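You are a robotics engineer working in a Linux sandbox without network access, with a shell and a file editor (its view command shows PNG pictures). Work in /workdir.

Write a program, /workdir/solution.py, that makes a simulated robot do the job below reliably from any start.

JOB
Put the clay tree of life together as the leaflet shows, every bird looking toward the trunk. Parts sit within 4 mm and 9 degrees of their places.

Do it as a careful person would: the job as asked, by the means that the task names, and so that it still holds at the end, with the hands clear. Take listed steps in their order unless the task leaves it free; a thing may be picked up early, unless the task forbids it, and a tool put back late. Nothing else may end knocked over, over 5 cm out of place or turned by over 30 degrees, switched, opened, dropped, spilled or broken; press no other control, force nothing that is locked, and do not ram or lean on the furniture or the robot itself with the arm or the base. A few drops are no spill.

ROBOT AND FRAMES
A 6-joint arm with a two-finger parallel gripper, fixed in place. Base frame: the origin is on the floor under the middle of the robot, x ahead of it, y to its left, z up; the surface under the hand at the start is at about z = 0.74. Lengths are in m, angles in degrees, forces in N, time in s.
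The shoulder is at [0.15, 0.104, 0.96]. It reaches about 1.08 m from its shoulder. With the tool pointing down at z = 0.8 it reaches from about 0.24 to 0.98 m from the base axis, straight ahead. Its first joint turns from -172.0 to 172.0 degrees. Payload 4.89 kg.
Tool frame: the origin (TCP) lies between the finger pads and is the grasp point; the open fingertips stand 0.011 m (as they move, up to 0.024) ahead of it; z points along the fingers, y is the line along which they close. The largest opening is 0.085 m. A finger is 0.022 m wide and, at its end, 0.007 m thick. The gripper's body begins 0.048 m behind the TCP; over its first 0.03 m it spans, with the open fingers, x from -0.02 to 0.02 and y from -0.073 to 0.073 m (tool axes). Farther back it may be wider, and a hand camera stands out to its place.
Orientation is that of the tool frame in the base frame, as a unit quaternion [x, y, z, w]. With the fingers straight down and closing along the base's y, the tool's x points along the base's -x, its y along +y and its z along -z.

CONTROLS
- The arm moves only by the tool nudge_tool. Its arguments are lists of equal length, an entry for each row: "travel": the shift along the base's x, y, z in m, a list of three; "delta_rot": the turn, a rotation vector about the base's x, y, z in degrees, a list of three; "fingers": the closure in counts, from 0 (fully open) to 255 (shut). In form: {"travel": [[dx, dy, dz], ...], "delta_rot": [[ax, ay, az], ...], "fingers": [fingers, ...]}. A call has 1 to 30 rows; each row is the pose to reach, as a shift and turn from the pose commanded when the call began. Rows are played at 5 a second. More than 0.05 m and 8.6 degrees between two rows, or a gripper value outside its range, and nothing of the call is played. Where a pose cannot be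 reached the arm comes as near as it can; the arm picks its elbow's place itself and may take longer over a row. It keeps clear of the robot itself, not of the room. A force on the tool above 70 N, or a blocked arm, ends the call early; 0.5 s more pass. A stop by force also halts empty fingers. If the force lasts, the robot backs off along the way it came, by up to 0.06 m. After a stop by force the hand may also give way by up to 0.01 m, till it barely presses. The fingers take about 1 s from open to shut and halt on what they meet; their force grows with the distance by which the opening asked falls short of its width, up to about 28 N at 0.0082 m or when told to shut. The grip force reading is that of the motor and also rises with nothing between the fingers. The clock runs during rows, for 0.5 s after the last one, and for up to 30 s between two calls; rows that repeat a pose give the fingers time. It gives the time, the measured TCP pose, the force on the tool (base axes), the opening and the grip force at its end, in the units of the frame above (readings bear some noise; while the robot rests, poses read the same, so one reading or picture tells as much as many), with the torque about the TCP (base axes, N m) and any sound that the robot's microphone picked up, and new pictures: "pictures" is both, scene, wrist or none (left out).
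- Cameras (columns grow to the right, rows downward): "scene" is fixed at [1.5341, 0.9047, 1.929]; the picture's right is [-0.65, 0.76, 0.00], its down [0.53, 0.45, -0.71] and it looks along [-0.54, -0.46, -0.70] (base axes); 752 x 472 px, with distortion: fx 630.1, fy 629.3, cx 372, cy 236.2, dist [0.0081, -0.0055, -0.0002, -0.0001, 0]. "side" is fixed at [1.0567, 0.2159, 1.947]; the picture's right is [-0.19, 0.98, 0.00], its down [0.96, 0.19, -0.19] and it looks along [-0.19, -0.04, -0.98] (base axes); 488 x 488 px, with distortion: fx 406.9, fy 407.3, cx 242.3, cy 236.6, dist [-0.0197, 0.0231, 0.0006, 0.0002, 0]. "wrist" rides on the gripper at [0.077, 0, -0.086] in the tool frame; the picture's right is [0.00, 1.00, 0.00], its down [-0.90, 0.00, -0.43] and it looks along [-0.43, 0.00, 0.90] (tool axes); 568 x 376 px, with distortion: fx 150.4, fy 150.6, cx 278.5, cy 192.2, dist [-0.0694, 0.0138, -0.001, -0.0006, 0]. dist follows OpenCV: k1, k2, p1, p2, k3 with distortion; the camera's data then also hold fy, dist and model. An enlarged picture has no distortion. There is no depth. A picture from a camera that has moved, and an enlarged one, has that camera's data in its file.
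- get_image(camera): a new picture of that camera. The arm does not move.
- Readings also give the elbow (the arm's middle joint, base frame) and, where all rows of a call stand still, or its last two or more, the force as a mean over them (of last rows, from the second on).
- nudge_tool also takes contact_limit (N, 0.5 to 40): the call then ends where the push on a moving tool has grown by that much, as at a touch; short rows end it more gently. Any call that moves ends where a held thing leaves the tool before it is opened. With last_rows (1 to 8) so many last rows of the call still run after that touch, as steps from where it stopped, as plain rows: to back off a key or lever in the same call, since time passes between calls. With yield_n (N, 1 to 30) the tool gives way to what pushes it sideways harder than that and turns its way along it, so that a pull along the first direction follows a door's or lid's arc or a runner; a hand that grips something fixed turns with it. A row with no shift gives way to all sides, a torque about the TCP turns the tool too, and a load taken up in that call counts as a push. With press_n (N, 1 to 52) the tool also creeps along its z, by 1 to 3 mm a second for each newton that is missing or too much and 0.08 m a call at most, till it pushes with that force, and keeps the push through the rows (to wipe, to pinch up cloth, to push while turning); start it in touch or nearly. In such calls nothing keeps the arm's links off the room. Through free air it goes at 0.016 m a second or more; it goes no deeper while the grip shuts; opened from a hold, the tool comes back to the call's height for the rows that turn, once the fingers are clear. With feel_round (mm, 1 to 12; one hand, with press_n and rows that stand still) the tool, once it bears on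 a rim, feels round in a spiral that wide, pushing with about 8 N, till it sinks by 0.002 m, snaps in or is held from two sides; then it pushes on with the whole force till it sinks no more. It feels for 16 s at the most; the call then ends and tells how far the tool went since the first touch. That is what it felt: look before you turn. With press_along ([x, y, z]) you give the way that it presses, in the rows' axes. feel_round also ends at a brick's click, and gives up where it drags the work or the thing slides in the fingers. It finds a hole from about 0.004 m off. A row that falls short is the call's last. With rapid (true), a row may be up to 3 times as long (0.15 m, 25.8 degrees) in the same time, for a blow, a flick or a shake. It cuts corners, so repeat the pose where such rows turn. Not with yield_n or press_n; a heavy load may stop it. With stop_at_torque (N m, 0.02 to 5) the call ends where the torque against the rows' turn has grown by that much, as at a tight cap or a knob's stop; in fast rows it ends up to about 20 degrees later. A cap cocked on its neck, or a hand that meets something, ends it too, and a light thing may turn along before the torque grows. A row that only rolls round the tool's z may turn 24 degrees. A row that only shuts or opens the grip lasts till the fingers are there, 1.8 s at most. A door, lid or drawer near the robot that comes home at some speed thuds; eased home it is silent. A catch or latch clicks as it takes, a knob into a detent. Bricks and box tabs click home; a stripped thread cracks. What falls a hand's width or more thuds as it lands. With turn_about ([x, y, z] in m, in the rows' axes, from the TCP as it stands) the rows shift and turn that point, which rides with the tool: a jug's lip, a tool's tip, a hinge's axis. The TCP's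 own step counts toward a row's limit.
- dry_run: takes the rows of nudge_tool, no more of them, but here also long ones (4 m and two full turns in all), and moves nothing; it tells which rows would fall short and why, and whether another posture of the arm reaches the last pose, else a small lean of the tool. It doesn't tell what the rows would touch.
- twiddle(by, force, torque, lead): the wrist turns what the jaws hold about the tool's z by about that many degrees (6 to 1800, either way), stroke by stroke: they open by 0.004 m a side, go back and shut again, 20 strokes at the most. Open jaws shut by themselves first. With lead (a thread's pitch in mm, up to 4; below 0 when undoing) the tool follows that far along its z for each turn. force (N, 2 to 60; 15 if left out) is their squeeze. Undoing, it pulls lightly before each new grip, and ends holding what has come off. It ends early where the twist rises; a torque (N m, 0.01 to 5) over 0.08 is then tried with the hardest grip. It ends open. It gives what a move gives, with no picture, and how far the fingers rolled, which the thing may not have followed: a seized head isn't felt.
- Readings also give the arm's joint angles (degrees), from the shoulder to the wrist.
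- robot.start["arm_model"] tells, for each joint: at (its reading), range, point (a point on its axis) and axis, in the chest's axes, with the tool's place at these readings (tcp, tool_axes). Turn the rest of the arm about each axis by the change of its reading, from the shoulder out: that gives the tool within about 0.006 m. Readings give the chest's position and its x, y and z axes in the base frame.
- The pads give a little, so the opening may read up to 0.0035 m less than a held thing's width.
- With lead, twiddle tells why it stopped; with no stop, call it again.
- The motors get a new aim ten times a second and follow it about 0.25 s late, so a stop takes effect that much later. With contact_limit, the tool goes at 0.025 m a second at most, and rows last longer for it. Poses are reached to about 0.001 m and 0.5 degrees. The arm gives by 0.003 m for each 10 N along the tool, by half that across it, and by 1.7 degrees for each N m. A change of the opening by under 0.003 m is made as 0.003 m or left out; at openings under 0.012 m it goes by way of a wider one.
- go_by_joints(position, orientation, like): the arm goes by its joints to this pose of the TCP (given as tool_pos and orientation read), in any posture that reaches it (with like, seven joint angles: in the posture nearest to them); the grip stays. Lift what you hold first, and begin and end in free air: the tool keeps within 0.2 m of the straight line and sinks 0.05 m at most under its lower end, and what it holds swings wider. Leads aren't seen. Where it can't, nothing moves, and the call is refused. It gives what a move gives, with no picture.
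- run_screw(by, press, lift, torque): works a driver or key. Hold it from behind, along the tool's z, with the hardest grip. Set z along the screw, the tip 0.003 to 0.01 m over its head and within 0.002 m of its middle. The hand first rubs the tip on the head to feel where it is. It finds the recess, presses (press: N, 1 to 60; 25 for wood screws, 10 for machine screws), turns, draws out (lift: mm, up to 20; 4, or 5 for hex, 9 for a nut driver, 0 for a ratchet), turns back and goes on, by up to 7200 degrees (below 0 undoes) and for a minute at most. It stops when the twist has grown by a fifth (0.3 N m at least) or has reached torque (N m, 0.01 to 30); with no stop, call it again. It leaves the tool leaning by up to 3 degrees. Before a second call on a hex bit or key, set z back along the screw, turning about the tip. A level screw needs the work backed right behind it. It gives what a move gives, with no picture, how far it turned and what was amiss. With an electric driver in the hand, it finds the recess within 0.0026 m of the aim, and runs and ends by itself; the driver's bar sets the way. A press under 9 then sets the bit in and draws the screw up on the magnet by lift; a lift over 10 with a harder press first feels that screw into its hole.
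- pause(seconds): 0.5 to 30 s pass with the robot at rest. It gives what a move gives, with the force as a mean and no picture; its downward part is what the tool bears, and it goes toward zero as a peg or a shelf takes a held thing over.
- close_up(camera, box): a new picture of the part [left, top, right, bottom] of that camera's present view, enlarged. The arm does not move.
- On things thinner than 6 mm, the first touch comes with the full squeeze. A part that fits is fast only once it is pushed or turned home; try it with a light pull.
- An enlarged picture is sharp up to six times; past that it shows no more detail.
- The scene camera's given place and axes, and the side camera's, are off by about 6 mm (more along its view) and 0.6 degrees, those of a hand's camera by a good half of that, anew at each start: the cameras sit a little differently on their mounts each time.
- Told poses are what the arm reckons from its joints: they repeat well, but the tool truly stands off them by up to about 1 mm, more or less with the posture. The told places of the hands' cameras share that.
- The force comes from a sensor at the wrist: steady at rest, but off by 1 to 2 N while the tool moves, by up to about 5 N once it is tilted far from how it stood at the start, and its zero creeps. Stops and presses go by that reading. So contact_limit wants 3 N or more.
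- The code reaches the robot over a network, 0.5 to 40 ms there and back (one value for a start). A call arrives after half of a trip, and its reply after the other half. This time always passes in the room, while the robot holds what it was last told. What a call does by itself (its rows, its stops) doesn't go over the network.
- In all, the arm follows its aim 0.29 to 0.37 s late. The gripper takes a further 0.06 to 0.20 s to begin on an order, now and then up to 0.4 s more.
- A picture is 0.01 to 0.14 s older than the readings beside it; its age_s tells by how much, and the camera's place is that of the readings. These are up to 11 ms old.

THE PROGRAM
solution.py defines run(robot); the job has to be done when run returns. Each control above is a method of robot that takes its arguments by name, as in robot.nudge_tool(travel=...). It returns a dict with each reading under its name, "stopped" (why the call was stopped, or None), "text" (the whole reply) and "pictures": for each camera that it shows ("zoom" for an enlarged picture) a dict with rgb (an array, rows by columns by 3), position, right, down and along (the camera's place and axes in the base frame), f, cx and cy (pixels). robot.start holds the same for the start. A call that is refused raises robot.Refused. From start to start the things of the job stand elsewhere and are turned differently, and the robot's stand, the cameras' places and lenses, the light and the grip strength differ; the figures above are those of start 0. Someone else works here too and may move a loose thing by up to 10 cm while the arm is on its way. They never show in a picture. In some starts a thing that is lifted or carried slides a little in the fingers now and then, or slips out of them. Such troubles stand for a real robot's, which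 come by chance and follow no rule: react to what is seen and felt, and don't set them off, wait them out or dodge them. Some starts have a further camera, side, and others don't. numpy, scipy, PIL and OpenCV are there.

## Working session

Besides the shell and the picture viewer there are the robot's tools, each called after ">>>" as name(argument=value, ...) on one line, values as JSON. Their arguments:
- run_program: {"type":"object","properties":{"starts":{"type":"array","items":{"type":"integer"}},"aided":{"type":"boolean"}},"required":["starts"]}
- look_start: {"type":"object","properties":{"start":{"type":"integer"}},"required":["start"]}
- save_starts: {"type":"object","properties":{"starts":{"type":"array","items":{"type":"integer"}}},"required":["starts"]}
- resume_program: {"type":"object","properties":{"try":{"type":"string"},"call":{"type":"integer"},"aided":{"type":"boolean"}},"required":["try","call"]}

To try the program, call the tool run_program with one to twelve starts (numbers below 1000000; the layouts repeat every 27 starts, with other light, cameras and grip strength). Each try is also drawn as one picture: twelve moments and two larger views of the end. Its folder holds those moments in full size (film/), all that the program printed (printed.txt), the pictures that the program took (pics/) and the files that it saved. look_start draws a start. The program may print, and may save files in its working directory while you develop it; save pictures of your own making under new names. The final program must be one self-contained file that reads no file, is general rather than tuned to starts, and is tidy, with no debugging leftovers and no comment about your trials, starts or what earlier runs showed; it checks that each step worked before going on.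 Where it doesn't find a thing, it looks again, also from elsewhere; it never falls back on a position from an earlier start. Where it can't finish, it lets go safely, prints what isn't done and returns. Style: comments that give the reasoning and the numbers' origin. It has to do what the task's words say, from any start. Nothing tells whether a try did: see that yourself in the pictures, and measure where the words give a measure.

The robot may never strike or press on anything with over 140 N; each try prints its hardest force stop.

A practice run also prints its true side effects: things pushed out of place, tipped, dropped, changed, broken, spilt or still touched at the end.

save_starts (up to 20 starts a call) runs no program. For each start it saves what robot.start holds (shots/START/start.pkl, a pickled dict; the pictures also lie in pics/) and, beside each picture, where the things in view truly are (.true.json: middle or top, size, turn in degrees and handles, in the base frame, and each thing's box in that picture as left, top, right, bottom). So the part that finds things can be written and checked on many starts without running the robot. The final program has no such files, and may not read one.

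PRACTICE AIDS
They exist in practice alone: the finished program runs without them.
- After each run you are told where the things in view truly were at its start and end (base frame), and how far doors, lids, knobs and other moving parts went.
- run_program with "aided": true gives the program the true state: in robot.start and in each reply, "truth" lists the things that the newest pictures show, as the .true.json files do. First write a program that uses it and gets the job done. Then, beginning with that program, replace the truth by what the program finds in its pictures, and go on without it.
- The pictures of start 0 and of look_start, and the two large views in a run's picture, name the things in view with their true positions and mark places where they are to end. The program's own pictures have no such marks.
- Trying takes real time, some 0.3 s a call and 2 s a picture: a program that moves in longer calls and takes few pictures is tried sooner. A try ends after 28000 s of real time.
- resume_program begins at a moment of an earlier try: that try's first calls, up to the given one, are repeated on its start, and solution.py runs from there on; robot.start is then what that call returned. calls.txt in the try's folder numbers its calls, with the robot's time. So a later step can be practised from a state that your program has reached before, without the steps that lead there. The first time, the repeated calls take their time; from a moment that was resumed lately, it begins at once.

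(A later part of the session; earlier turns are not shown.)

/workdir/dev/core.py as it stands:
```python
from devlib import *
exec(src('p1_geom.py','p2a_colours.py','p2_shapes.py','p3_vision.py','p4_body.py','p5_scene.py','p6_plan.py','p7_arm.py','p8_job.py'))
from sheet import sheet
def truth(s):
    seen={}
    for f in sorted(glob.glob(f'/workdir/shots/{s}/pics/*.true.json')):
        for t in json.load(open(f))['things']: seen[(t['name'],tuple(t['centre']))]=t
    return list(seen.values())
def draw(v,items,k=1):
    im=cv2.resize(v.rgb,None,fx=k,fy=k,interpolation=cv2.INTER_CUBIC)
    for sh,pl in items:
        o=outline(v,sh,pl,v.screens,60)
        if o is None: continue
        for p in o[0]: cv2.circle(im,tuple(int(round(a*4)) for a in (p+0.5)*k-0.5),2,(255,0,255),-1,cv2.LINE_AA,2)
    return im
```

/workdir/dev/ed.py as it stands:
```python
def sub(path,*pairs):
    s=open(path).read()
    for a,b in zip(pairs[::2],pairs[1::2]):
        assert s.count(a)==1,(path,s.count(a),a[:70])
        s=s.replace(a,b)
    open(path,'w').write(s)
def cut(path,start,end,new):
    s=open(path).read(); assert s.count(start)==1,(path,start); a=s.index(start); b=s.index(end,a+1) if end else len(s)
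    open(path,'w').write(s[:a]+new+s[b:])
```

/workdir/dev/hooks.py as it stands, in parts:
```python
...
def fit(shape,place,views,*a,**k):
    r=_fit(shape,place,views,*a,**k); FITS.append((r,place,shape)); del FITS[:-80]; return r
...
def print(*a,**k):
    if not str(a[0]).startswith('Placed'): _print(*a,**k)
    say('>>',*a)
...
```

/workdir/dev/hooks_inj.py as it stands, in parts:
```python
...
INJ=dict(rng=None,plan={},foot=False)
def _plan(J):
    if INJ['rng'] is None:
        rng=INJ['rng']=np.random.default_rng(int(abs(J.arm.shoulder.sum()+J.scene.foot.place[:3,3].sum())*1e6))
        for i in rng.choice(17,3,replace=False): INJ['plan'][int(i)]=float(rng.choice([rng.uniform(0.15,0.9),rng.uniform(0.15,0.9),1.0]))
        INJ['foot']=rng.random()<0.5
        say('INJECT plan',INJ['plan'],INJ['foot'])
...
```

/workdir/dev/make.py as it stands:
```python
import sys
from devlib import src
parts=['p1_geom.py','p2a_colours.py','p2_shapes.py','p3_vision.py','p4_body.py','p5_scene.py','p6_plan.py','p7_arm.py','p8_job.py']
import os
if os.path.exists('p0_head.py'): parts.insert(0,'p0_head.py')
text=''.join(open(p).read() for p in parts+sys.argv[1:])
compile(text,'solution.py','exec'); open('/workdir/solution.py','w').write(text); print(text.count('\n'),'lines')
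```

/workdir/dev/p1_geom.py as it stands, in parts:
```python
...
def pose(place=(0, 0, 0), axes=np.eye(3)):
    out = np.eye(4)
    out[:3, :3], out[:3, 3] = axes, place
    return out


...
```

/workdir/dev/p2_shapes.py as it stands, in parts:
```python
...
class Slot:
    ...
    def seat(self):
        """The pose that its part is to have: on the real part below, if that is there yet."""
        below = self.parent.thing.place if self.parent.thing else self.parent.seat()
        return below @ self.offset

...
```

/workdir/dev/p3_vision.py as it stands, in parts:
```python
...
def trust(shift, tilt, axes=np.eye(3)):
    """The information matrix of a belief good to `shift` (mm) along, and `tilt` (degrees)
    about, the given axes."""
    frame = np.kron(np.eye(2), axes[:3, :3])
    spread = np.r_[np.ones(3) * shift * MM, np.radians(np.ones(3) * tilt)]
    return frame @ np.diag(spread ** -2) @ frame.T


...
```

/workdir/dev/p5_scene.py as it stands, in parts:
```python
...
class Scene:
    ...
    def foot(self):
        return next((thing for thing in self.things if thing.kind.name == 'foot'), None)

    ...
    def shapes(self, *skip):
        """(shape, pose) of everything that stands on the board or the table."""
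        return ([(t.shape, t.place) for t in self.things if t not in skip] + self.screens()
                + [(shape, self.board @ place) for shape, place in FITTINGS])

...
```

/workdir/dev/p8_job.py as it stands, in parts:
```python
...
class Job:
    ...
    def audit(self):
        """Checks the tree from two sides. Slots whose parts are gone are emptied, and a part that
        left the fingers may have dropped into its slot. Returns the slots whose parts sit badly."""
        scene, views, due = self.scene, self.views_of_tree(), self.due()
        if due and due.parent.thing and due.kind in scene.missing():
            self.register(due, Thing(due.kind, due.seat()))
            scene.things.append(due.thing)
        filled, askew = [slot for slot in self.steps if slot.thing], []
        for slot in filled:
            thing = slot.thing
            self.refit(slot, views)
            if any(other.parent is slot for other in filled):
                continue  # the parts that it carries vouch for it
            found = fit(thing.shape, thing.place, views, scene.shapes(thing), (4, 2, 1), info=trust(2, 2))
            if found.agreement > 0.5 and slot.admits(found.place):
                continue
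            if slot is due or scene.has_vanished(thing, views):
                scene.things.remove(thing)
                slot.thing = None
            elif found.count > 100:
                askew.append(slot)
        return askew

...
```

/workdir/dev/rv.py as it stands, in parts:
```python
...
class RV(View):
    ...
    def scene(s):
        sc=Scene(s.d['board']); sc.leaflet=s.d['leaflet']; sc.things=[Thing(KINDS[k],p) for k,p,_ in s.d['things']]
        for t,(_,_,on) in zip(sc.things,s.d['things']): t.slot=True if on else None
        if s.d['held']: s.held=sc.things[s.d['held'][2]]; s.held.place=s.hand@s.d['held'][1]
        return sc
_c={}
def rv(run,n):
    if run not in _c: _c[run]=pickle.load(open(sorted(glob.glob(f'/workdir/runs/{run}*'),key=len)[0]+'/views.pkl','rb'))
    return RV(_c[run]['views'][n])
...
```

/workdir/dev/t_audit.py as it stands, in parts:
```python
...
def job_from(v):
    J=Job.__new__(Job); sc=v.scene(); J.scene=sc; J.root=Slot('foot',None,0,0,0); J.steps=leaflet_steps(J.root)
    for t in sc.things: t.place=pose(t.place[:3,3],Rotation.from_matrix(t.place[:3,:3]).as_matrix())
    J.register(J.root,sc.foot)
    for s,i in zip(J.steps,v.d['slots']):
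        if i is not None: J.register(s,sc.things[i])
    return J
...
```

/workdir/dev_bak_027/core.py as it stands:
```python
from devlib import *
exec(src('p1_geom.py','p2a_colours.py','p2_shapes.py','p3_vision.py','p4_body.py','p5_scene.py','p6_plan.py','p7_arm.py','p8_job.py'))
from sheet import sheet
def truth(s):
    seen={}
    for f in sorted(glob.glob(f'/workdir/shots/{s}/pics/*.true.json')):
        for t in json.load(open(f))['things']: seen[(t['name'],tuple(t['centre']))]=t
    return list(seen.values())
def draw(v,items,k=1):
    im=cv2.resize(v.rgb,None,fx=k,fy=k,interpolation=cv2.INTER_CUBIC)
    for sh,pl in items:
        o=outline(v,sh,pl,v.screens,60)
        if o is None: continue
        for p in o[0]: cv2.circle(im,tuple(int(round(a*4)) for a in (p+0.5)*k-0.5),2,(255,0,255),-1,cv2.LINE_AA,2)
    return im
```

```bash
cd /workdir/dev; export OMP_NUM_THREADS=1 OPENBLAS_NUM_THREADS=1; cat > t_x.py <<'E'
from t_audit import *
from rv import _c
for run in ['027_start46','026_start30','026_start39','026_start29','026_start35']:
    vs=[rv(run,-2),rv(run,-1)]; J=job_from(vs[0]); J.views_of_tree=lambda:vs
    print(run,[s.kind.name for s in J.audit()]); sc=J.scene
    for s in J.steps:
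        t=s.thing
        if t and not any(o.parent is s and o.thing for o in J.steps):
            r=[]
            for d in (0,0.003,0.005,0.012):
                p=t.place@pose((0,0,-d)); f=fit(t.shape,p,vs,sc.shapes(t),(4,2,1),info=trust((0.5,0.5,0.03),(0.03,0.03,2)))
                r.append(f'{f.agreement:.2f}/{np.linalg.norm((f.place-p)[:3,3])*1000:.1f}')
            f=fit(t.shape,t.place,vs,sc.shapes(t),(4,2,1),info=trust(2,2)); g=fit(t.shape,t.place,vs,sc.shapes(t),(2,1),info=trust(1,1))
            print(f'  {t.kind.name:14s}',*r,' free',f'{f.agreement:.2f}',np.round((f.place-s.seat())[:3,3]*1000,1),f'tight {g.agreement:.2f}',np.round((g.place-s.seat())[:3,3]*1000,1))
    _c.clear()
E
python t_x.py
```

```text
027_start46 ['blue bird']
  pink flower    0.87/0.1 0.92/1.0 0.61/2.9 0.30/3.1  free 0.92 [ 0.   0.6 -1.4] tight 0.93 [-0.1  0.8 -1.3]
  pink flower    0.90/0.0 0.90/1.4 0.80/2.8 0.13/2.2  free 0.91 [ 1.   1.3 -1.6] tight 0.92 [ 0.9  1.2 -1.5]
  blue bird      0.78/0.0 0.69/0.7 0.50/1.2 0.37/3.1  free 0.81 [-0.2  0.7 -1.3] tight 0.82 [-0.3  0.8 -1.2]
  blue bird      0.71/0.1 0.73/1.7 0.59/3.2 0.13/0.4  free 0.76 [ 3.2  2.2 -1.4] tight 0.73 [ 1.8  1.7 -1.2]
  orange flower  0.95/0.0 0.57/1.3 0.47/2.7 0.16/0.1  free 0.94 [ 0.1  0.8 -0.6] tight 0.95 [ 0.1  0.8 -0.6]
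  orange flower  0.92/0.0 0.74/2.6 0.36/0.3 0.12/0.6  free 0.95 [ 0.7  0.4 -0.7] tight 0.96 [ 0.7  0.4 -0.7]
  white bird     0.85/0.0 0.53/1.3 0.54/2.2 0.19/0.5  free 0.85 [ 0.1  0.7 -0.7] tight 0.84 [ 0.   0.7 -0.7]
  white bird     0.91/0.1 0.45/0.2 0.35/0.6 0.20/0.8  free 0.89 [ 1.   0.6 -0.6] tight 0.89 [ 1.   0.6 -0.6]
  sun            0.95/0.0 0.47/1.3 0.34/1.9 0.16/0.3  free 0.97 [ 0.2  0.6 -0.6] tight 0.97 [ 0.2  0.6 -0.6]
  candle         0.75/0.0 0.76/0.4 0.72/0.7 0.63/0.1  free 0.79 [ 0.7 -0.3 -1.2] tight 0.79 [ 0.4 -0.2 -1.1]
  candle         1.00/0.0 0.88/0.5 0.83/0.3 0.84/0.3  free 1.00 [ 0.3  0.8 -0.6] tight 1.00 [ 0.3  0.8 -0.6]
026_start30 []
  pink flower    0.89/0.1 0.78/0.7 0.54/2.4 0.10/0.4  free 0.98 [ 0.3 -0.  -1.5] tight 0.98 [ 0.3  0.1 -1.5]
  pink flower    0.87/0.0 0.76/0.4 0.54/2.0 0.15/2.7  free 0.99 [ 0.1 -0.3 -1.5] tight 0.99 [ 0.1 -0.2 -1.4]
  blue bird      0.68/0.1 0.70/0.4 0.46/1.7 0.12/1.1  free 0.82 [ 0.5  0.1 -1.4] tight 0.81 [ 0.5  0.1 -1.4]
  blue bird      0.70/0.0 0.71/0.5 0.42/0.3 0.20/2.3  free 0.85 [-0.  -0.3 -1.4] tight 0.85 [ 0.  -0.2 -1.4]
  orange flower  0.95/0.0 0.56/2.4 0.24/0.2 0.14/2.0  free 0.98 [ 0.1  0.3 -0.6] tight 0.98 [ 0.1  0.4 -0.6]
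  orange flower  0.92/0.1 0.57/2.2 0.53/4.3 0.09/0.4  free 0.97 [ 0.2 -0.7 -0.7] tight 0.97 [ 0.2 -0.6 -0.7]
  white bird     0.88/0.1 0.49/0.4 0.40/0.7 0.30/0.8  free 0.90 [ 0.   0.5 -0.7] tight 0.90 [ 0.   0.5 -0.7]
  white bird     0.90/0.0 0.47/0.1 0.28/0.2 0.12/0.2  free 0.89 [ 0.5 -0.4 -0.7] tight 0.89 [ 0.5 -0.5 -0.7]
  sun            0.87/0.0 0.41/1.2 0.31/0.8 0.14/0.0  free 0.92 [-0.2 -0.1 -0.6] tight 0.91 [-0.2 -0.1 -0.6]
  candle         0.77/0.0 0.70/0.1 0.65/0.1 0.62/0.1  free 0.76 [ 0.8  0.9 -0.6] tight 0.76 [ 0.8  0.8 -0.6]
  candle         0.84/0.0 0.83/0.2 0.73/0.1 0.70/0.1  free 0.87 [-0.8 -0.6 -1.1] tight 0.89 [-0.8 -0.5 -1. ]
026_start39 []
  pink flower    0.96/0.0 0.74/0.9 0.51/2.2 0.19/1.3  free 0.96 [ 0.1 -0.1 -0.6] tight 0.96 [ 0.1  0.  -0.6]
  pink flower    0.91/0.0 0.79/1.8 0.76/3.2 0.13/2.3  free 0.90 [ 0.5  0.5 -0.8] tight 0.89 [ 0.4  0.4 -0.8]
  blue bird      0.81/0.0 0.49/1.2 0.42/1.9 0.11/0.8  free 0.81 [ 0.1  0.2 -0.5] tight 0.81 [ 0.1  0.2 -0.4]
  blue bird      0.80/0.0 0.69/1.8 0.58/3.3 0.15/0.5  free 0.79 [ 0.3  0.5 -0.7] tight 0.79 [ 0.4  0.5 -0.6]
  orange flower  0.94/0.0 0.60/2.0 0.50/3.3 0.14/0.7  free 0.95 [ 0.2  0.5 -0.3] tight 0.95 [ 0.2  0.4 -0.3]
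  orange flower  0.89/0.0 0.68/2.9 0.26/0.3 0.13/0.8  free 0.90 [ 0.1  0.5 -0.2] tight 0.89 [ 0.2  0.5 -0.2]
  white bird     0.82/0.0 0.50/1.7 0.52/2.8 0.18/0.4  free 0.84 [-0.2  0.5 -0.4] tight 0.83 [-0.1  0.4 -0.4]
  white bird     0.85/0.0 0.53/2.5 0.37/0.4 0.21/0.9  free 0.86 [ 0.7  0.3 -0.2] tight 0.85 [ 0.7  0.3 -0.2]
  sun            0.98/0.0 0.46/0.9 0.24/0.2 0.16/0.3  free 0.99 [-0.1  0.3 -0.2] tight 0.99 [-0.1  0.3 -0.2]
  candle         0.96/0.0 0.88/0.9 0.80/0.6 0.83/0.7  free 0.96 [ 0.6 -0.5 -0.3] tight 0.96 [ 0.5 -0.5 -0.3]
  candle         0.99/0.0 0.85/0.2 0.80/0.2 0.89/0.2  free 0.99 [ 0.6  0.4 -0.1] tight 0.99 [ 0.6  0.4 -0.1]
026_start29 []
  pink flower    0.97/0.0 0.55/1.9 0.50/3.3 0.07/0.5  free 0.99 [ 0.3  0.3 -0.2] tight 0.99 [ 0.3  0.3 -0.2]
  pink flower    0.98/0.0 0.59/1.6 0.50/3.3 0.11/1.9  free 0.98 [-0.4 -0.2 -0.1] tight 0.98 [-0.4 -0.2 -0.1]
  blue bird      0.82/0.0 0.48/1.9 0.45/3.1 0.05/0.5  free 0.82 [ 0.2  0.1 -0.1] tight 0.83 [ 0.2  0.1 -0.1]
  blue bird      0.82/0.0 0.48/1.5 0.39/2.4 0.11/0.4  free 0.84 [ 0.   0.2 -0.1] tight 0.85 [ 0.1  0.2 -0.1]
  orange flower  0.92/0.0 0.56/3.0 0.21/1.3 0.12/0.4  free 0.92 [0.1 0.4 0.1] tight 0.92 [0.  0.4 0.1]
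  orange flower  0.97/0.0 0.29/0.2 0.21/0.3 0.13/0.2  free 0.97 [ 0.2 -0.3  0.1] tight 0.97 [ 0.3 -0.3  0.1]
  white bird     0.85/0.0 0.40/0.1 0.30/0.4 0.24/0.7  free 0.83 [-0.3  0.3 -0. ] tight 0.84 [-0.3  0.4 -0. ]
  white bird     0.89/0.0 0.36/0.3 0.21/0.0 0.15/1.2  free 0.90 [ 0.1 -0.2 -0. ] tight 0.90 [ 0.1 -0.2  0. ]
  sun            0.90/0.0 0.41/0.2 0.26/0.4 0.13/0.2  free 0.90 [ 0.2 -0.2 -0. ] tight 0.90 [ 0.2 -0.2 -0. ]
  candle         0.82/0.0 0.80/0.2 0.80/0.1 0.77/0.1  free 0.83 [ 0.3 -0.  -0.1] tight 0.82 [ 0.2 -0.  -0.1]
  candle         1.00/0.0 0.79/0.0 0.85/0.1 0.77/0.1  free 1.00 [-0.2  0.2  0.1] tight 1.00 [-0.2  0.2  0.1]
026_start35 []
  pink flower    0.97/0.0 0.57/1.1 0.49/2.1 0.06/0.5  free 0.98 [ 0.3  0.1 -0.8] tight 0.97 [ 0.2 -0.  -0.7]
  pink flower    0.94/0.0 0.62/1.4 0.53/2.6 0.12/2.1  free 0.96 [-0.   0.3 -0.9] tight 0.97 [-0.1  0.3 -0.9]
  blue bird      0.79/0.0 0.47/0.9 0.42/1.9 0.07/0.3  free 0.77 [-0.8  0.2 -0.8] tight 0.78 [-0.6  0.  -0.8]
  blue bird      0.81/0.1 0.57/0.9 0.37/1.6 0.15/2.0  free 0.81 [ 0.2  0.2 -0.8] tight 0.81 [-0.   0.2 -0.7]
  orange flower  0.98/0.0 0.61/2.0 0.51/3.5 0.12/0.2  free 0.98 [-0.1  0.1 -0.1] tight 0.97 [-0.   0.  -0.1]
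  orange flower  0.97/0.0 0.53/2.4 0.53/4.0 0.10/0.1  free 0.98 [-0.2  0.2 -0.2] tight 0.98 [-0.2  0.2 -0.2]
  white bird     0.78/0.0 0.44/1.2 0.30/1.9 0.12/0.9  free 0.79 [-0.2  0.3 -0.3] tight 0.78 [-0.   0.3 -0.3]
  white bird     0.84/0.0 0.43/0.6 0.28/1.6 0.17/0.8  free 0.84 [ 0.4  0.6 -0.2] tight 0.85 [ 0.4  0.6 -0.2]
  sun            0.90/0.0 0.59/2.5 0.48/4.2 0.11/0.1  free 0.90 [ 0.2 -0.3 -0.1] tight 0.90 [ 0.2 -0.3 -0.1]
  candle         0.83/0.0 0.72/0.0 0.75/0.0 0.70/0.0  free 0.79 [-0.6 -0.2  0.4] tight 0.81 [-0.6 -0.2  0.3]
  candle         0.97/0.0 0.85/0.1 0.82/0.1 0.82/0.1  free 0.98 [ 0.7  0.4 -0.1] tight 0.97 [ 0.6  0.4 -0. ]
```

```bash
cd /workdir/dev; export OMP_NUM_THREADS=1 OPENBLAS_NUM_THREADS=1; python - <<'E'
from ed import *
sub('p8_job.py',"(4, 2, 1), info=trust(2, 2))","(4, 2, 1), info=trust(1, 1))")
sub('hooks_inj.py',"float(rng.choice([rng.uniform(0.15,0.9),rng.uniform(0.15,0.9),1.0]))","float(rng.choice([rng.uniform(0.15,0.9),rng.uniform(0.15,0.9),1.0]))\n        if len(INJ['plan']) and J.scene.foot.place[1,3]<0.17 or J.scene.foot.place[0,3]>0.645: INJ['plan']={int(i):float(rng.uniform(0.05,0.6)) for i in rng.choice(17,4,replace=False)}")
E
python make.py hooks.py hooks_inj.py
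```

```text
2403 lines
```

>>> run_program(starts=[50,51,54,55,56,57,58,59,60,61])

```text
start 50: the program ran to its end; ended at 1029 s after 539 calls; force stops 0; side effects: none; picture: runs/028_start50/film.png
truly, at the start (base frame, m): tree foot middle [0.63, 0.18, 0.781], turned 89.0 degrees; short trunk piece middle [0.805, 0.061, 0.783], turned 55.0 degrees; long bough middle [0.543, -0.073, 0.775], turned 89.0 degrees; clay flower middle [0.794, 0.245, 0.774], turned 12.0 degrees; clay bird middle [0.518, 0.11, 0.772], turned 13.0 degrees; candle cup middle [0.523, 0.258, 0.767], turned 127.0 degrees; short candle middle [0.754, 0.133, 0.785], turned 89.0 degrees; clay flower middle [0.627, -0.163, 0.774], turned 125.0 degrees; clay bird middle [0.601, -0.099, 0.772], turned -53.0 degrees; candle cup middle [0.78, 0.472, 0.767], turned -18.0 degrees; short candle middle [0.756, 0.223, 0.785], turned 89.0 degrees; tall trunk piece middle [0.552, 0.364, 0.791], turned 6.0 degrees; short bough middle [0.702, 0.578, 0.775], turned 160.0 degrees; clay flower middle [0.689, 0.484, 0.774], turned -150.0 degrees; clay bird middle [0.562, 0.575, 0.772], turned -54.0 degrees; clay flower middle [0.711, 0.315, 0.774], turned 174.0 degrees
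truly, at the end (base frame, m): tree foot middle [0.63, 0.18, 0.781], turned 89.0 degrees; short trunk piece middle [0.63, 0.18, 0.825], turned 89.0 degrees; long bough middle [0.63, 0.18, 0.862], turned 89.0 degrees; clay flower middle [0.631, 0.229, 0.885], turned -92.0 degrees; clay bird middle [0.628, 0.088, 0.883], turned 88.0 degrees; candle cup middle [0.627, 0.045, 0.878], turned -148.0 degrees; short candle middle [0.627, 0.045, 0.911], turned 93.0 degrees; clay flower middle [0.629, 0.133, 0.885], turned -91.0 degrees; clay bird middle [0.632, 0.273, 0.883], turned -92.0 degrees; candle cup middle [0.634, 0.316, 0.878], turned -118.0 degrees; short candle middle [0.634, 0.316, 0.911], turned 117.0 degrees; tall trunk piece middle [0.63, 0.181, 0.908], turned 89.0 degrees; short bough middle [0.63, 0.181, 0.954], turned 88.0 degrees; clay flower middle [0.629, 0.135, 0.977], turned -92.0 degrees; clay bird middle [0.627, 0.091, 0.975], turned 88.0 degrees; clay flower middle [0.631, 0.227, 0.977], turned -92.0 degrees
INJECTED drop of white bird at (0.613,0.226,1.041) share 0.63
Looking again: injected slip.
INJECTED drop of sun at (0.741,0.281,0.924) share 0.28
Looking again: injected slip.
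INJECTED drop of candle at (0.627,0.046,0.930) share 1.0
Looking again: injected slip.
The tree is complete.

start 51: the program ran to its end; ended at 1162 s after 608 calls; force stops 0; side effects: none; picture: runs/028_start51/film.png
truly, at the start (base frame, m): tree foot middle [0.64, 0.333, 0.781], turned 89.0 degrees; short trunk piece middle [0.672, 0.487, 0.783], turned 126.0 degrees; long bough middle [0.528, 0.073, 0.775], turned 89.0 degrees; clay flower middle [0.84, 0.18, 0.774], turned 151.0 degrees; clay bird middle [0.763, 0.15, 0.772], turned -5.0 degrees; candle cup middle [0.813, 0.102, 0.767], turned -28.0 degrees; short candle middle [0.764, 0.285, 0.785], turned 89.0 degrees; clay flower middle [0.776, -0.015, 0.774], turned -43.0 degrees; clay bird middle [0.652, 0.006, 0.772], turned -120.0 degrees; candle cup middle [0.6, 0.47, 0.767], turned 67.0 degrees; short candle middle [0.766, 0.375, 0.785], turned 89.0 degrees; tall trunk piece middle [0.671, 0.594, 0.791], turned 20.0 degrees; short bough middle [0.535, 0.487, 0.775], turned -87.0 degrees; clay flower middle [0.611, 0.573, 0.774], turned -102.0 degrees; clay bird middle [0.695, 0.66, 0.772], turned -167.0 degrees; clay flower middle [0.605, 0.697, 0.774], turned 114.0 degrees
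truly, at the end (base frame, m): tree foot middle [0.64, 0.333, 0.781], turned 89.0 degrees; short trunk piece middle [0.64, 0.333, 0.825], turned 88.0 degrees; long bough middle [0.64, 0.333, 0.862], turned 89.0 degrees; clay flower middle [0.642, 0.381, 0.885], turned 88.0 degrees; clay bird middle [0.638, 0.241, 0.883], turned 88.0 degrees; candle cup middle [0.637, 0.198, 0.878], turned 49.0 degrees; short candle middle [0.637, 0.197, 0.911], turned 174.0 degrees; clay flower middle [0.639, 0.285, 0.885], turned 89.0 degrees; clay bird middle [0.642, 0.425, 0.883], turned -91.0 degrees; candle cup middle [0.644, 0.468, 0.878], turned -19.0 degrees; short candle middle [0.644, 0.468, 0.911], turned 129.0 degrees; tall trunk piece middle [0.641, 0.333, 0.908], turned 88.0 degrees; short bough middle [0.641, 0.333, 0.954], turned -92.0 degrees; clay flower middle [0.642, 0.379, 0.977], turned 88.0 degrees; clay bird middle [0.644, 0.423, 0.975], turned -92.0 degrees; clay flower middle [0.64, 0.287, 0.977], turned 88.0 degrees
INJECTED drop of short bough at (0.625,0.337,0.996) share 0.86
Looking again: injected slip.
INJECTED drop of orange flower at (0.651,0.585,0.927) share 0.35
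Looking again: injected slip.
INJECTED drop of white bird at (0.711,0.134,0.935) share 0.27
Looking again: injected slip.
The tree is complete.

start 54: the program ran to its end; ended at 1259 s after 698 calls; force stops 0; side effects: none; picture: runs/028_start54/film.png
truly, at the start (base frame, m): tree foot middle [0.726, 0.271, 0.781], turned 90.0 degrees; short trunk piece middle [0.851, 0.07, 0.783], turned -49.0 degrees; long bough middle [0.643, 0.016, 0.775], turned 90.0 degrees; clay flower middle [0.908, 0.015, 0.774], turned -125.0 degrees; clay bird middle [0.911, 0.079, 0.772], turned 135.0 degrees; candle cup middle [0.772, 0.101, 0.767], turned 11.0 degrees; short candle middle [0.851, 0.225, 0.785], turned 90.0 degrees; clay flower middle [0.737, -0.052, 0.774], turned -139.0 degrees; clay bird middle [0.781, -0.03, 0.772], turned -86.0 degrees; candle cup middle [0.788, 0.412, 0.767], turned -31.0 degrees; short candle middle [0.851, 0.315, 0.785], turned 90.0 degrees; tall trunk piece middle [0.897, 0.339, 0.791], turned 104.0 degrees; short bough middle [0.644, 0.496, 0.775], turned 90.0 degrees; clay flower middle [0.853, 0.608, 0.774], turned 7.0 degrees; clay bird middle [0.616, 0.296, 0.772], turned -85.0 degrees; clay flower middle [0.761, 0.644, 0.774], turned 163.0 degrees
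truly, at the end (base frame, m): tree foot middle [0.726, 0.271, 0.781], turned 90.0 degrees; short trunk piece middle [0.726, 0.271, 0.825], turned -89.0 degrees; long bough middle [0.726, 0.271, 0.862], turned 90.0 degrees; clay flower middle [0.726, 0.319, 0.885], turned -90.0 degrees; clay bird middle [0.726, 0.179, 0.883], turned 90.0 degrees; candle cup middle [0.726, 0.136, 0.878], turned 136.0 degrees; short candle middle [0.726, 0.136, 0.911], turned 104.0 degrees; clay flower middle [0.726, 0.223, 0.885], turned -90.0 degrees; clay bird middle [0.725, 0.363, 0.883], turned -90.0 degrees; candle cup middle [0.726, 0.406, 0.878], turned -95.0 degrees; short candle middle [0.726, 0.406, 0.911], turned 122.0 degrees; tall trunk piece middle [0.726, 0.27, 0.908], turned 91.0 degrees; short bough middle [0.726, 0.271, 0.954], turned 90.0 degrees; clay flower middle [0.727, 0.224, 0.977], turned 90.0 degrees; clay bird middle [0.726, 0.181, 0.975], turned 90.0 degrees; clay flower middle [0.726, 0.317, 0.977], turned 91.0 degrees
INJECTED foot belief shift (-56.7,29.2,0.0)
Looking again: the foot is no longer where it was.
INJECTED drop of pink flower at (0.890,0.073,0.857) share 0.27
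Looking again: injected slip.
INJECTED drop of blue bird at (0.775,0.069,0.905) share 0.33
Looking again: injected slip.
INJECTED drop of cup at (0.725,0.124,0.937) share 0.58
Looking again: injected slip.
Looking again: the cup does not sit right.
INJECTED drop of orange flower at (0.777,0.038,0.934) share 0.45
Looking again: injected slip.
The tree is complete.

start 55: the program ran to its end; ended at 998 s after 548 calls; force stops 0; side effects: none; picture: runs/028_start55/film.png
truly, at the start (base frame, m): tree foot middle [0.635, 0.123, 0.781], turned 89.0 degrees; short trunk piece middle [0.68, 0.292, 0.783], turned -60.0 degrees; long bough middle [0.55, -0.131, 0.775], turned 89.0 degrees; clay flower middle [0.829, 0.028, 0.774], turned -77.0 degrees; clay bird middle [0.791, -0.022, 0.772], turned 97.0 degrees; candle cup middle [0.783, -0.131, 0.767], turned 104.0 degrees; short candle middle [0.76, 0.076, 0.785], turned 89.0 degrees; clay flower middle [0.769, -0.206, 0.774], turned -120.0 degrees; clay bird middle [0.62, -0.219, 0.772], turned 31.0 degrees; candle cup middle [0.632, 0.0, 0.767], turned -78.0 degrees; short candle middle [0.761, 0.166, 0.785], turned 89.0 degrees; tall trunk piece middle [0.609, 0.378, 0.791], turned 168.0 degrees; short bough middle [0.557, 0.349, 0.775], turned 89.0 degrees; clay flower middle [0.784, 0.342, 0.774], turned 125.0 degrees; clay bird middle [0.532, 0.183, 0.772], turned 1.0 degrees; clay flower middle [0.773, 0.413, 0.774], turned 157.0 degrees
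truly, at the end (base frame, m): tree foot middle [0.635, 0.123, 0.781], turned 89.0 degrees; short trunk piece middle [0.635, 0.123, 0.825], turned -91.0 degrees; long bough middle [0.635, 0.123, 0.862], turned 89.0 degrees; clay flower middle [0.634, 0.076, 0.885], turned -91.0 degrees; clay bird middle [0.637, 0.215, 0.883], turned -91.0 degrees; candle cup middle [0.637, 0.258, 0.878], turned 59.0 degrees; short candle middle [0.633, -0.012, 0.911], turned 96.0 degrees; clay flower middle [0.636, 0.171, 0.885], turned -91.0 degrees; clay bird middle [0.634, 0.031, 0.883], turned 89.0 degrees; candle cup middle [0.633, -0.012, 0.878], turned 13.0 degrees; short candle middle [0.638, 0.258, 0.911], turned 136.0 degrees; tall trunk piece middle [0.635, 0.123, 0.908], turned 89.0 degrees; short bough middle [0.635, 0.124, 0.954], turned 89.0 degrees; clay flower middle [0.634, 0.078, 0.977], turned 89.0 degrees; clay bird middle [0.634, 0.033, 0.975], turned 89.0 degrees; clay flower middle [0.636, 0.17, 0.977], turned 89.0 degrees
INJECTED drop of short trunk at (0.680,0.291,0.844) share 0.08
Looking again: injected slip.
INJECTED drop of pink flower at (0.748,-0.121,0.870) share 0.35
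Looking again: injected slip.
INJECTED drop of cup at (0.732,-0.083,0.879) share 0.43
Looking again: injected slip.
INJECTED drop of candle at (0.733,0.050,0.950) share 0.33
Looking again: injected slip.
The tree is complete.

start 56: the program ran to its end; ended at 1121 s after 558 calls; force stops 0; side effects: none; picture: runs/028_start56/film.png
truly, at the start (base frame, m): tree foot middle [0.628, 0.275, 0.781], turned 90.0 degrees; short trunk piece middle [0.783, 0.078, 0.783], turned 23.0 degrees; long bough middle [0.546, 0.02, 0.775], turned 90.0 degrees; clay flower middle [0.791, 0.305, 0.774], turned 177.0 degrees; clay bird middle [0.746, 0.137, 0.772], turned -78.0 degrees; candle cup middle [0.871, 0.215, 0.754], turned 78.0 degrees; short candle middle [0.753, 0.23, 0.785], turned 90.0 degrees; clay flower middle [0.743, -0.089, 0.774], turned 71.0 degrees; clay bird middle [0.637, 0.005, 0.772], turned -110.0 degrees; candle cup middle [0.809, 0.378, 0.767], turned -159.0 degrees; short candle middle [0.753, 0.32, 0.785], turned 90.0 degrees; tall trunk piece middle [0.673, 0.112, 0.791], turned -158.0 degrees; short bough middle [0.572, 0.574, 0.775], turned -82.0 degrees; clay flower middle [0.802, 0.558, 0.774], turned -17.0 degrees; clay bird middle [0.659, 0.475, 0.772], turned 169.0 degrees; clay flower middle [0.771, 0.438, 0.774], turned -2.0 degrees
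truly, at the end (base frame, m): tree foot middle [0.628, 0.275, 0.781], turned 90.0 degrees; short trunk piece middle [0.628, 0.275, 0.825], turned 90.0 degrees; long bough middle [0.628, 0.275, 0.862], turned 90.0 degrees; clay flower middle [0.628, 0.323, 0.885], turned 90.0 degrees; clay bird middle [0.628, 0.183, 0.883], turned 90.0 degrees; candle cup middle [0.627, 0.41, 0.878], turned -138.0 degrees; short candle middle [0.69, 0.21, 0.759], turned 114.0 degrees; clay flower middle [0.628, 0.227, 0.885], turned 90.0 degrees; clay bird middle [0.628, 0.367, 0.883], turned -89.0 degrees; candle cup middle [0.628, 0.14, 0.878], turned -71.0 degrees; short candle middle [0.628, 0.14, 0.911], turned 31.0 degrees; tall trunk piece middle [0.628, 0.275, 0.908], turned -90.0 degrees; short bough middle [0.628, 0.275, 0.954], turned -90.0 degrees; clay flower middle [0.628, 0.321, 0.977], turned 90.0 degrees; clay bird middle [0.628, 0.365, 0.975], turned -90.0 degrees; clay flower middle [0.628, 0.229, 0.977], turned 90.0 degrees
INJECTED drop of sun at (0.628,0.433,1.015) share 0.41
Looking again: injected slip.
INJECTED drop of candle at (0.658,0.155,1.019) share 0.71
Looking again: injected slip.
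INJECTED drop of candle at (0.653,0.195,1.017) share 0.23
Looking again: injected slip.
Stopped because the candle cannot be taken. Not placed: candle.

start 57: the program ran to its end; ended at 1184 s after 614 calls; force stops 0; side effects: none; picture: runs/028_start57/film.png
truly, at the start (base frame, m): tree foot middle [0.652, 0.228, 0.781], turned 174.0 degrees; short trunk piece middle [0.769, 0.04, 0.783], turned 3.0 degrees; long bough middle [0.546, -0.039, 0.775], turned 88.0 degrees; clay flower middle [0.609, 0.118, 0.774], turned -178.0 degrees; clay bird middle [0.789, -0.02, 0.772], turned 24.0 degrees; candle cup middle [0.811, 0.203, 0.767], turned -17.0 degrees; short candle middle [0.76, 0.164, 0.785], turned 88.0 degrees; clay flower middle [0.739, -0.146, 0.774], turned 77.0 degrees; clay bird middle [0.677, -0.14, 0.772], turned 76.0 degrees; candle cup middle [0.544, 0.414, 0.767], turned -143.0 degrees; short candle middle [0.763, 0.254, 0.785], turned 88.0 degrees; tall trunk piece middle [0.663, 0.064, 0.791], turned 74.0 degrees; short bough middle [0.542, 0.567, 0.775], turned 79.0 degrees; clay flower middle [0.811, 0.325, 0.774], turned 169.0 degrees; clay bird middle [0.797, 0.38, 0.772], turned -7.0 degrees; clay flower middle [0.708, 0.494, 0.774], turned -65.0 degrees
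truly, at the end (base frame, m): tree foot middle [0.652, 0.228, 0.781], turned 174.0 degrees; short trunk piece middle [0.652, 0.228, 0.825], turned -6.0 degrees; long bough middle [0.652, 0.228, 0.862], turned 174.0 degrees; clay flower middle [0.7, 0.223, 0.885], turned -6.0 degrees; clay bird middle [0.744, 0.218, 0.883], turned 174.0 degrees; candle cup middle [0.786, 0.213, 0.878], turned -148.0 degrees; short candle middle [0.785, 0.213, 0.911], turned -144.0 degrees; clay flower middle [0.604, 0.233, 0.885], turned 174.0 degrees; clay bird middle [0.56, 0.237, 0.883], turned -6.0 degrees; candle cup middle [0.517, 0.242, 0.878], turned -173.0 degrees; short candle middle [0.517, 0.242, 0.911], turned 43.0 degrees; tall trunk piece middle [0.651, 0.228, 0.908], turned 174.0 degrees; short bough middle [0.652, 0.228, 0.954], turned -6.0 degrees; clay flower middle [0.698, 0.223, 0.977], turned 174.0 degrees; clay bird middle [0.562, 0.238, 0.975], turned -6.0 degrees; clay flower middle [0.606, 0.233, 0.977], turned 174.0 degrees
INJECTED drop of short trunk at (0.709,0.156,0.847) share 0.55
Looking again: injected slip.
INJECTED drop of blue bird at (0.740,0.042,0.880) share 0.53
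Looking again: injected slip.
INJECTED drop of cup at (0.750,0.091,0.901) share 0.52
Looking again: injected slip.
Looking again: there is no free way for the hand.
Looking again: there is no free way for the hand.
INJECTED drop of candle at (0.563,0.150,0.938) share 0.41
Looking again: injected slip.
The tree is complete.

start 58: the program ran to its end; ended at 1113 s after 564 calls; force stops 0; side effects: none; picture: runs/028_start58/film.png
truly, at the start (base frame, m): tree foot middle [0.628, 0.226, 0.781], turned 91.0 degrees; short trunk piece middle [0.814, 0.348, 0.783], turned -42.0 degrees; long bough middle [0.55, -0.03, 0.775], turned 91.0 degrees; clay flower middle [0.794, -0.076, 0.774], turned -101.0 degrees; clay bird middle [0.785, 0.141, 0.772], turned -114.0 degrees; candle cup middle [0.656, 0.007, 0.767], turned -136.0 degrees; short candle middle [0.753, 0.183, 0.785], turned 91.0 degrees; clay flower middle [0.601, -0.056, 0.774], turned 118.0 degrees; clay bird middle [0.747, -0.087, 0.772], turned 59.0 degrees; candle cup middle [0.667, 0.092, 0.767], turned -73.0 degrees; short candle middle [0.752, 0.273, 0.785], turned 91.0 degrees; tall trunk piece middle [0.521, 0.36, 0.791], turned -166.0 degrees; short bough middle [0.786, 0.511, 0.775], turned -98.0 degrees; clay flower middle [0.683, 0.696, 0.748], turned -174.0 degrees; clay bird middle [0.629, 0.35, 0.772], turned -73.0 degrees; clay flower middle [0.615, 0.569, 0.774], turned 32.0 degrees
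truly, at the end (base frame, m): tree foot middle [0.628, 0.226, 0.781], turned 91.0 degrees; short trunk piece middle [0.628, 0.226, 0.825], turned -89.0 degrees; long bough middle [0.627, 0.226, 0.862], turned 90.0 degrees; clay flower middle [0.627, 0.274, 0.885], turned -90.0 degrees; clay bird middle [0.627, 0.318, 0.883], turned -90.0 degrees; candle cup middle [0.628, 0.091, 0.878], turned -67.0 degrees; short candle middle [0.628, 0.09, 0.911], turned 103.0 degrees; clay flower middle [0.627, 0.178, 0.885], turned 90.0 degrees; clay bird middle [0.628, 0.134, 0.883], turned 90.0 degrees; candle cup middle [0.626, 0.361, 0.878], turned -160.0 degrees; short candle middle [0.626, 0.362, 0.911], turned 120.0 degrees; tall trunk piece middle [0.627, 0.226, 0.908], turned -89.0 degrees; short bough middle [0.627, 0.226, 0.954], turned -89.0 degrees; clay flower middle [0.626, 0.272, 0.977], turned -89.0 degrees; clay bird middle [0.626, 0.316, 0.975], turned -89.0 degrees; clay flower middle [0.628, 0.18, 0.977], turned 91.0 degrees
INJECTED drop of pink flower at (0.709,0.090,0.894) share 0.57
Looking again: injected slip.
INJECTED drop of pink flower at (0.626,0.274,0.917) share 1.0
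Looking again: injected slip.
INJECTED drop of short bough at (0.627,0.226,0.984) share 1.0
Looking again: injected slip.
The tree is complete.

start 59: the program ran to its end; ended at 1185 s after 643 calls; force stops 0; side effects: none; picture: runs/028_start59/film.png
truly, at the start (base frame, m): tree foot middle [0.692, 0.237, 0.781], turned 91.0 degrees; short trunk piece middle [0.726, -0.012, 0.783], turned 78.0 degrees; long bough middle [0.612, -0.019, 0.775], turned 91.0 degrees; clay flower middle [0.867, 0.019, 0.774], turned -45.0 degrees; clay bird middle [0.795, -0.027, 0.772], turned 55.0 degrees; candle cup middle [0.861, -0.075, 0.767], turned -55.0 degrees; short candle middle [0.817, 0.193, 0.785], turned 91.0 degrees; clay flower middle [0.676, -0.048, 0.774], turned 81.0 degrees; clay bird middle [0.683, -0.099, 0.772], turned 151.0 degrees; candle cup middle [0.84, 0.103, 0.767], turned 171.0 degrees; short candle middle [0.816, 0.283, 0.785], turned 91.0 degrees; tall trunk piece middle [0.797, 0.584, 0.791], turned 62.0 degrees; short bough middle [0.608, 0.461, 0.775], turned 91.0 degrees; clay flower middle [0.873, 0.211, 0.774], turned -39.0 degrees; clay bird middle [0.713, 0.422, 0.772], turned 145.0 degrees; clay flower middle [0.882, 0.309, 0.774], turned -96.0 degrees
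truly, at the end (base frame, m): tree foot middle [0.692, 0.237, 0.781], turned 91.0 degrees; short trunk piece middle [0.691, 0.237, 0.825], turned -89.0 degrees; long bough middle [0.691, 0.236, 0.862], turned 90.0 degrees; clay flower middle [0.691, 0.284, 0.885], turned -89.0 degrees; clay bird middle [0.692, 0.144, 0.883], turned 90.0 degrees; candle cup middle [0.69, 0.371, 0.878], turned 23.0 degrees; short candle middle [0.692, 0.1, 0.911], turned 102.0 degrees; clay flower middle [0.692, 0.188, 0.885], turned 91.0 degrees; clay bird middle [0.69, 0.329, 0.883], turned -89.0 degrees; candle cup middle [0.692, 0.101, 0.878], turned -136.0 degrees; short candle middle [0.69, 0.371, 0.911], turned 119.0 degrees; tall trunk piece middle [0.691, 0.236, 0.908], turned 91.0 degrees; short bough middle [0.691, 0.236, 0.954], turned 90.0 degrees; clay flower middle [0.691, 0.282, 0.977], turned -90.0 degrees; clay bird middle [0.691, 0.327, 0.975], turned -90.0 degrees; clay flower middle [0.69, 0.19, 0.977], turned -90.0 degrees
INJECTED foot belief shift (-56.3,-46.5,0.0)
Looking again: the foot is no longer where it was.
INJECTED drop of pink flower at (0.677,-0.041,0.851) share 0.12
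Looking again: injected slip.
INJECTED drop of pink flower at (0.865,0.026,0.844) share 0.09
Looking again: injected slip.
INJECTED drop of blue bird at (0.689,-0.052,0.878) share 0.22
Looking again: injected slip.
INJECTED drop of cup at (0.775,0.035,0.893) share 0.55
Looking again: injected slip.
The tree is complete.

start 60: the program ran to its end; ended at 955 s after 584 calls; force stops 0; side effects: none; picture: runs/028_start60/film.png
truly, at the start (base frame, m): tree foot middle [0.631, 0.305, 0.781], turned 91.0 degrees; short trunk piece middle [0.791, 0.22, 0.783], turned 169.0 degrees; long bough middle [0.555, 0.048, 0.775], turned 91.0 degrees; clay flower middle [0.641, 0.078, 0.774], turned -95.0 degrees; clay bird middle [0.816, 0.164, 0.772], turned 45.0 degrees; candle cup middle [0.781, 0.097, 0.767], turned -8.0 degrees; short candle middle [0.757, 0.262, 0.785], turned 91.0 degrees; clay flower middle [0.789, 0.007, 0.774], turned -31.0 degrees; clay bird middle [0.637, -0.061, 0.772], turned 98.0 degrees; candle cup middle [0.725, 0.501, 0.767], turned -99.0 degrees; short candle middle [0.755, 0.352, 0.785], turned 91.0 degrees; tall trunk piece middle [0.738, 0.661, 0.791], turned -11.0 degrees; short bough middle [0.642, 0.633, 0.775], turned 85.0 degrees; clay flower middle [0.822, 0.326, 0.774], turned -153.0 degrees; clay bird middle [0.539, 0.671, 0.772], turned 61.0 degrees; clay flower middle [0.591, 0.569, 0.774], turned 87.0 degrees
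truly, at the end (base frame, m): tree foot middle [0.631, 0.305, 0.781], turned 91.0 degrees; short trunk piece middle [0.631, 0.304, 0.825], turned -89.0 degrees; long bough middle [0.631, 0.304, 0.862], turned 91.0 degrees; clay flower middle [0.632, 0.256, 0.885], turned -88.0 degrees; clay bird middle [0.633, 0.212, 0.883], turned 91.0 degrees; candle cup middle [0.781, 0.097, 0.767], turned -8.0 degrees; short candle middle [0.757, 0.262, 0.785], turned 91.0 degrees; clay flower middle [0.63, 0.352, 0.885], turned -89.0 degrees; clay bird middle [0.629, 0.382, 0.884], turned -83.0 degrees; candle cup middle [0.725, 0.501, 0.767], turned -99.0 degrees; short candle middle [0.755, 0.352, 0.785], turned 91.0 degrees; tall trunk piece middle [0.738, 0.661, 0.791], turned -11.0 degrees; short bough middle [0.642, 0.633, 0.775], turned 85.0 degrees; clay flower middle [0.822, 0.326, 0.774], turned -153.0 degrees; clay bird middle [0.539, 0.671, 0.772], turned 61.0 degrees; clay flower middle [0.591, 0.569, 0.774], turned 87.0 degrees
Looking again: the short trunk is no longer where it was.
INJECTED foot belief shift (-24.3,-29.9,0.0)
Looking again: the foot is no longer where it was.
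INJECTED drop of blue bird at (0.629,0.380,0.928) share 0.9
Looking again: injected slip.
Looking again: the blue bird was not found.
Looking again: the blue bird was not found.
Looking again: the blue bird was not found.
Looking again: the blue bird was not found.
Looking again: the blue bird was not found.
Stopped because what looked like the blue bird is not. Not placed: blue bird, cup, cup, tall trunk, short bough, orange flower, orange flower, white bird, white bird, sun, candle, candle.

start 61: the program ran to its end; ended at 1447 s after 726 calls; force stops 0; side effects: none; picture: runs/028_start61/film.png
truly, at the start (base frame, m): tree foot middle [0.635, 0.13, 0.781], turned 89.0 degrees; short trunk piece middle [0.711, -0.133, 0.783], turned 5.0 degrees; long bough middle [0.548, -0.123, 0.775], turned 89.0 degrees; clay flower middle [0.598, -0.091, 0.774], turned 1.0 degrees; clay bird middle [0.804, -0.155, 0.772], turned 127.0 degrees; candle cup middle [0.799, 0.058, 0.767], turned -148.0 degrees; short candle middle [0.759, 0.083, 0.785], turned 89.0 degrees; clay flower middle [0.594, -0.185, 0.774], turned -180.0 degrees; clay bird middle [0.648, -0.195, 0.772], turned 105.0 degrees; candle cup middle [0.795, 0.268, 0.767], turned 113.0 degrees; short candle middle [0.761, 0.173, 0.785], turned 89.0 degrees; tall trunk piece middle [0.816, 0.155, 0.791], turned -23.0 degrees; short bough middle [0.558, 0.357, 0.775], turned 89.0 degrees; clay flower middle [0.515, 0.237, 0.774], turned 91.0 degrees; clay bird middle [0.525, 0.118, 0.772], turned -85.0 degrees; clay flower middle [0.732, 0.44, 0.774], turned 177.0 degrees
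truly, at the end (base frame, m): tree foot middle [0.635, 0.13, 0.781], turned 89.0 degrees; short trunk piece middle [0.635, 0.13, 0.825], turned 89.0 degrees; long bough middle [0.635, 0.13, 0.862], turned 89.0 degrees; clay flower middle [0.637, 0.179, 0.885], turned -91.0 degrees; clay bird middle [0.638, 0.223, 0.883], turned -91.0 degrees; candle cup middle [0.639, 0.266, 0.878], turned -63.0 degrees; short candle middle [0.639, 0.266, 0.911], turned 165.0 degrees; clay flower middle [0.634, 0.082, 0.885], turned -91.0 degrees; clay bird middle [0.633, 0.038, 0.883], turned 89.0 degrees; candle cup middle [0.632, -0.005, 0.878], turned -171.0 degrees; short candle middle [0.632, -0.005, 0.911], turned 123.0 degrees; tall trunk piece middle [0.636, 0.131, 0.908], turned -91.0 degrees; short bough middle [0.636, 0.13, 0.954], turned 89.0 degrees; clay flower middle [0.635, 0.084, 0.977], turned 89.0 degrees; clay bird middle [0.635, 0.04, 0.975], turned 89.0 degrees; clay flower middle [0.636, 0.177, 0.977], turned 89.0 degrees
INJECTED foot belief shift (16.5,-31.3,0.0)
Looking again: the foot is no longer where it was.
INJECTED drop of long bough at (0.569,-0.081,0.862) share 0.29
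Looking again: injected slip.
INJECTED drop of blue bird at (0.800,-0.145,0.858) share 0.09
Looking again: injected slip.
INJECTED drop of cup at (0.780,0.088,0.866) share 0.22
Looking again: injected slip.
INJECTED drop of white bird at (0.730,0.193,1.000) share 0.49
Looking again: injected slip.
The tree is complete.
```

```bash
cd /workdir/dev; export OMP_NUM_THREADS=1 OPENBLAS_NUM_THREADS=1; tail -9 ../runs/028_start56/log.txt | cut -c1-220; echo; grep -n -A14 "INJECT drop" ../runs/028_start60/log.txt | cut -c1-260; echo; grep -n -B4 -A4 "no free way" ../runs/028_start57/log.txt | cut -c1-200; echo; grep -h "TAKE" ../runs/028_*/log.txt | grep "az 0 pitch 0 .* manner 1" | cut -c1-160; grep -h TEXT ../runs/02[78]_*/log.txt | cut -c1-120 | sed 's/^.*TEXT//' | sort | uniq -c; python rv.py 3 028_start56:-1,-2,-3 028_start60:-1,-3,-8
```

```text
[1043] INJECT drop (0.653,0.195,1.017)
[1044]    TEXT ['heard: thud']
[1046] >> Looking again: injected slip.
[1046]    shut 0.0 F(-2.2,0.8,-0.7)
[1069] AUDIT v126 [] pink flow 0.97/342 0.5mm 0.1d; pink flow 0.98/318 0.4mm 0.2d; blue bird 0.82/316 0.6mm 0.4d; blue bird 0.85/278 0.4mm 0.2d; orange fl 0.98/455 0.3mm 0.2d; orange fl 0.97/438 0.4mm 0.0d; white bir 0.8
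[1069] survey v126 candle(0.686,0.207,0.761)86? MISSING []
[1088] inspect v128 candle (0.6,0.6,-0.8)(3.4,-3.0,11.7) tilt 90 
[1088] >> Stopped because the candle cannot be taken. Not placed: candle.
[1121] cpu 222.633717761

79:[ 431] INJECT drop (0.629,0.380,0.928)
80-[ 434] >> Looking again: injected slip.
81-[ 435]    shut 0.0 F(-0.1,-0.8,0.4)
82-[ 459] AUDIT v64 [] pink flow 0.98/488 0.3mm 0.4d; pink flow 0.99/469 0.5mm 0.2d; blue bird 0.80/455 0.3mm 0.2d ['twist 0.4']
83-[ 513] survey v76  MISSING ['blue bird']
84-[ 513] >> Looking again: the blue bird was not found.
85-[ 545] AUDIT v82 [] pink flow 0.97/496 0.1mm 0.3d; pink flow 0.98/476 0.4mm 0.3d; blue bird 0.81/463 0.3mm 0.4d ['twist 0.4']
86-[ 600] survey v94  MISSING ['blue bird']
87-[ 600] >> Looking again: the blue bird was not found.
88-[ 631] AUDIT v100 [] pink flow 0.98/495 0.2mm 0.3d; pink flow 0.99/469 0.3mm 0.3d; blue bird 0.81/469 0.4mm 0.5d ['twist 0.3']
89-[ 686] survey v112  MISSING ['blue bird']
90-[ 686] >> Looking again: the blue bird was not found.
91-[ 718] AUDIT v118 [] pink flow 0.98/494 0.2mm 0.2d; pink flow 0.99/471 0.3mm 0.2d; blue bird 0.80/462 0.6mm 0.7d ['twist 0.3']
92-[ 772] survey v130  MISSING ['blue bird']
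93-[ 772] >> Looking again: the blue bird was not found.

200-[ 968]    straighten 0.2mm -0.10 -> -0.10 
201-[ 972]    refit candle v113 0.98/176 moved (0.7,-0.3,0.9)(-0.2,-0.0,0.3) off (0.2,-0.4,-0.0)(-0.0,-0.0,0.1) twist 0.3
202-[ 972] >> Placed the candle.
203-[ 972] TAKE candle at (0.763,0.253,0.785) tilt 0 cost 1.5 az 60 pitch 30 w 14 manner 0 way 90 to (0.518,0.242,0.878)
204:[ 972] >> Looking again: there is no free way for the hand.
205-[1002] AUDIT v119 [] pink flow 0.95/333 0.3mm 0.5d; pink flow 0.97/331 0.6mm 0.3d; blue bird 0.80/301 0.4mm 0.1d; blue bird 0.82/306 0.4mm 0.6d; cup 0.94/533 0.5mm 0.3d; orange fl 0.93/451 0.4mm 0
206-[1002] survey v119  MISSING []
207-[1002] TAKE candle at (0.763,0.253,0.785) tilt 0 cost 1.6 az 60 pitch 30 w 14 manner 0 way 90 to (0.518,0.242,0.878)
208-[1012]    confirm v120 (-0.1,0.2,0.1)(-0.0,-0.2,0.0) [1.41] 
209-[1022]    shut 14.0 F(0.3,-0.6,0.5)
210-[1022]    near v121 0.95/130 (0.0,0.2,0.3)(0.1,-0.3,-0.1)
211:[1025] >> Looking again: there is no free way for the hand.
212-[1031]    shut 14.0 F(0.2,-0.3,-0.8)
213-[1059] AUDIT v127 [] pink flow 0.95/327 0.6mm 0.7d; pink flow 0.98/331 1.0mm 0.4d; blue bird 0.81/299 0.4mm 0.4d; blue bird 0.85/292 0.8mm 0.8d; cup 0.97/527 0.8mm 0.4d; orange fl 0.96/446 0.7mm 0
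214-[1059] survey v127  MISSING []
215-[1066]    load v128 (0.4,-0.1,-0.0)(-0.1,-0.5,-1.1) 0.80/263 0.82/272 0.82/273 w 14.0

[1195] TAKE white bird at (0.727,0.166,0.767) tilt 71 cost 1.2 az 0 pitch 0 w 40 manner 1 way 90 to (0.729,-0.134,0.761)
     37  ['heard: thud']
```

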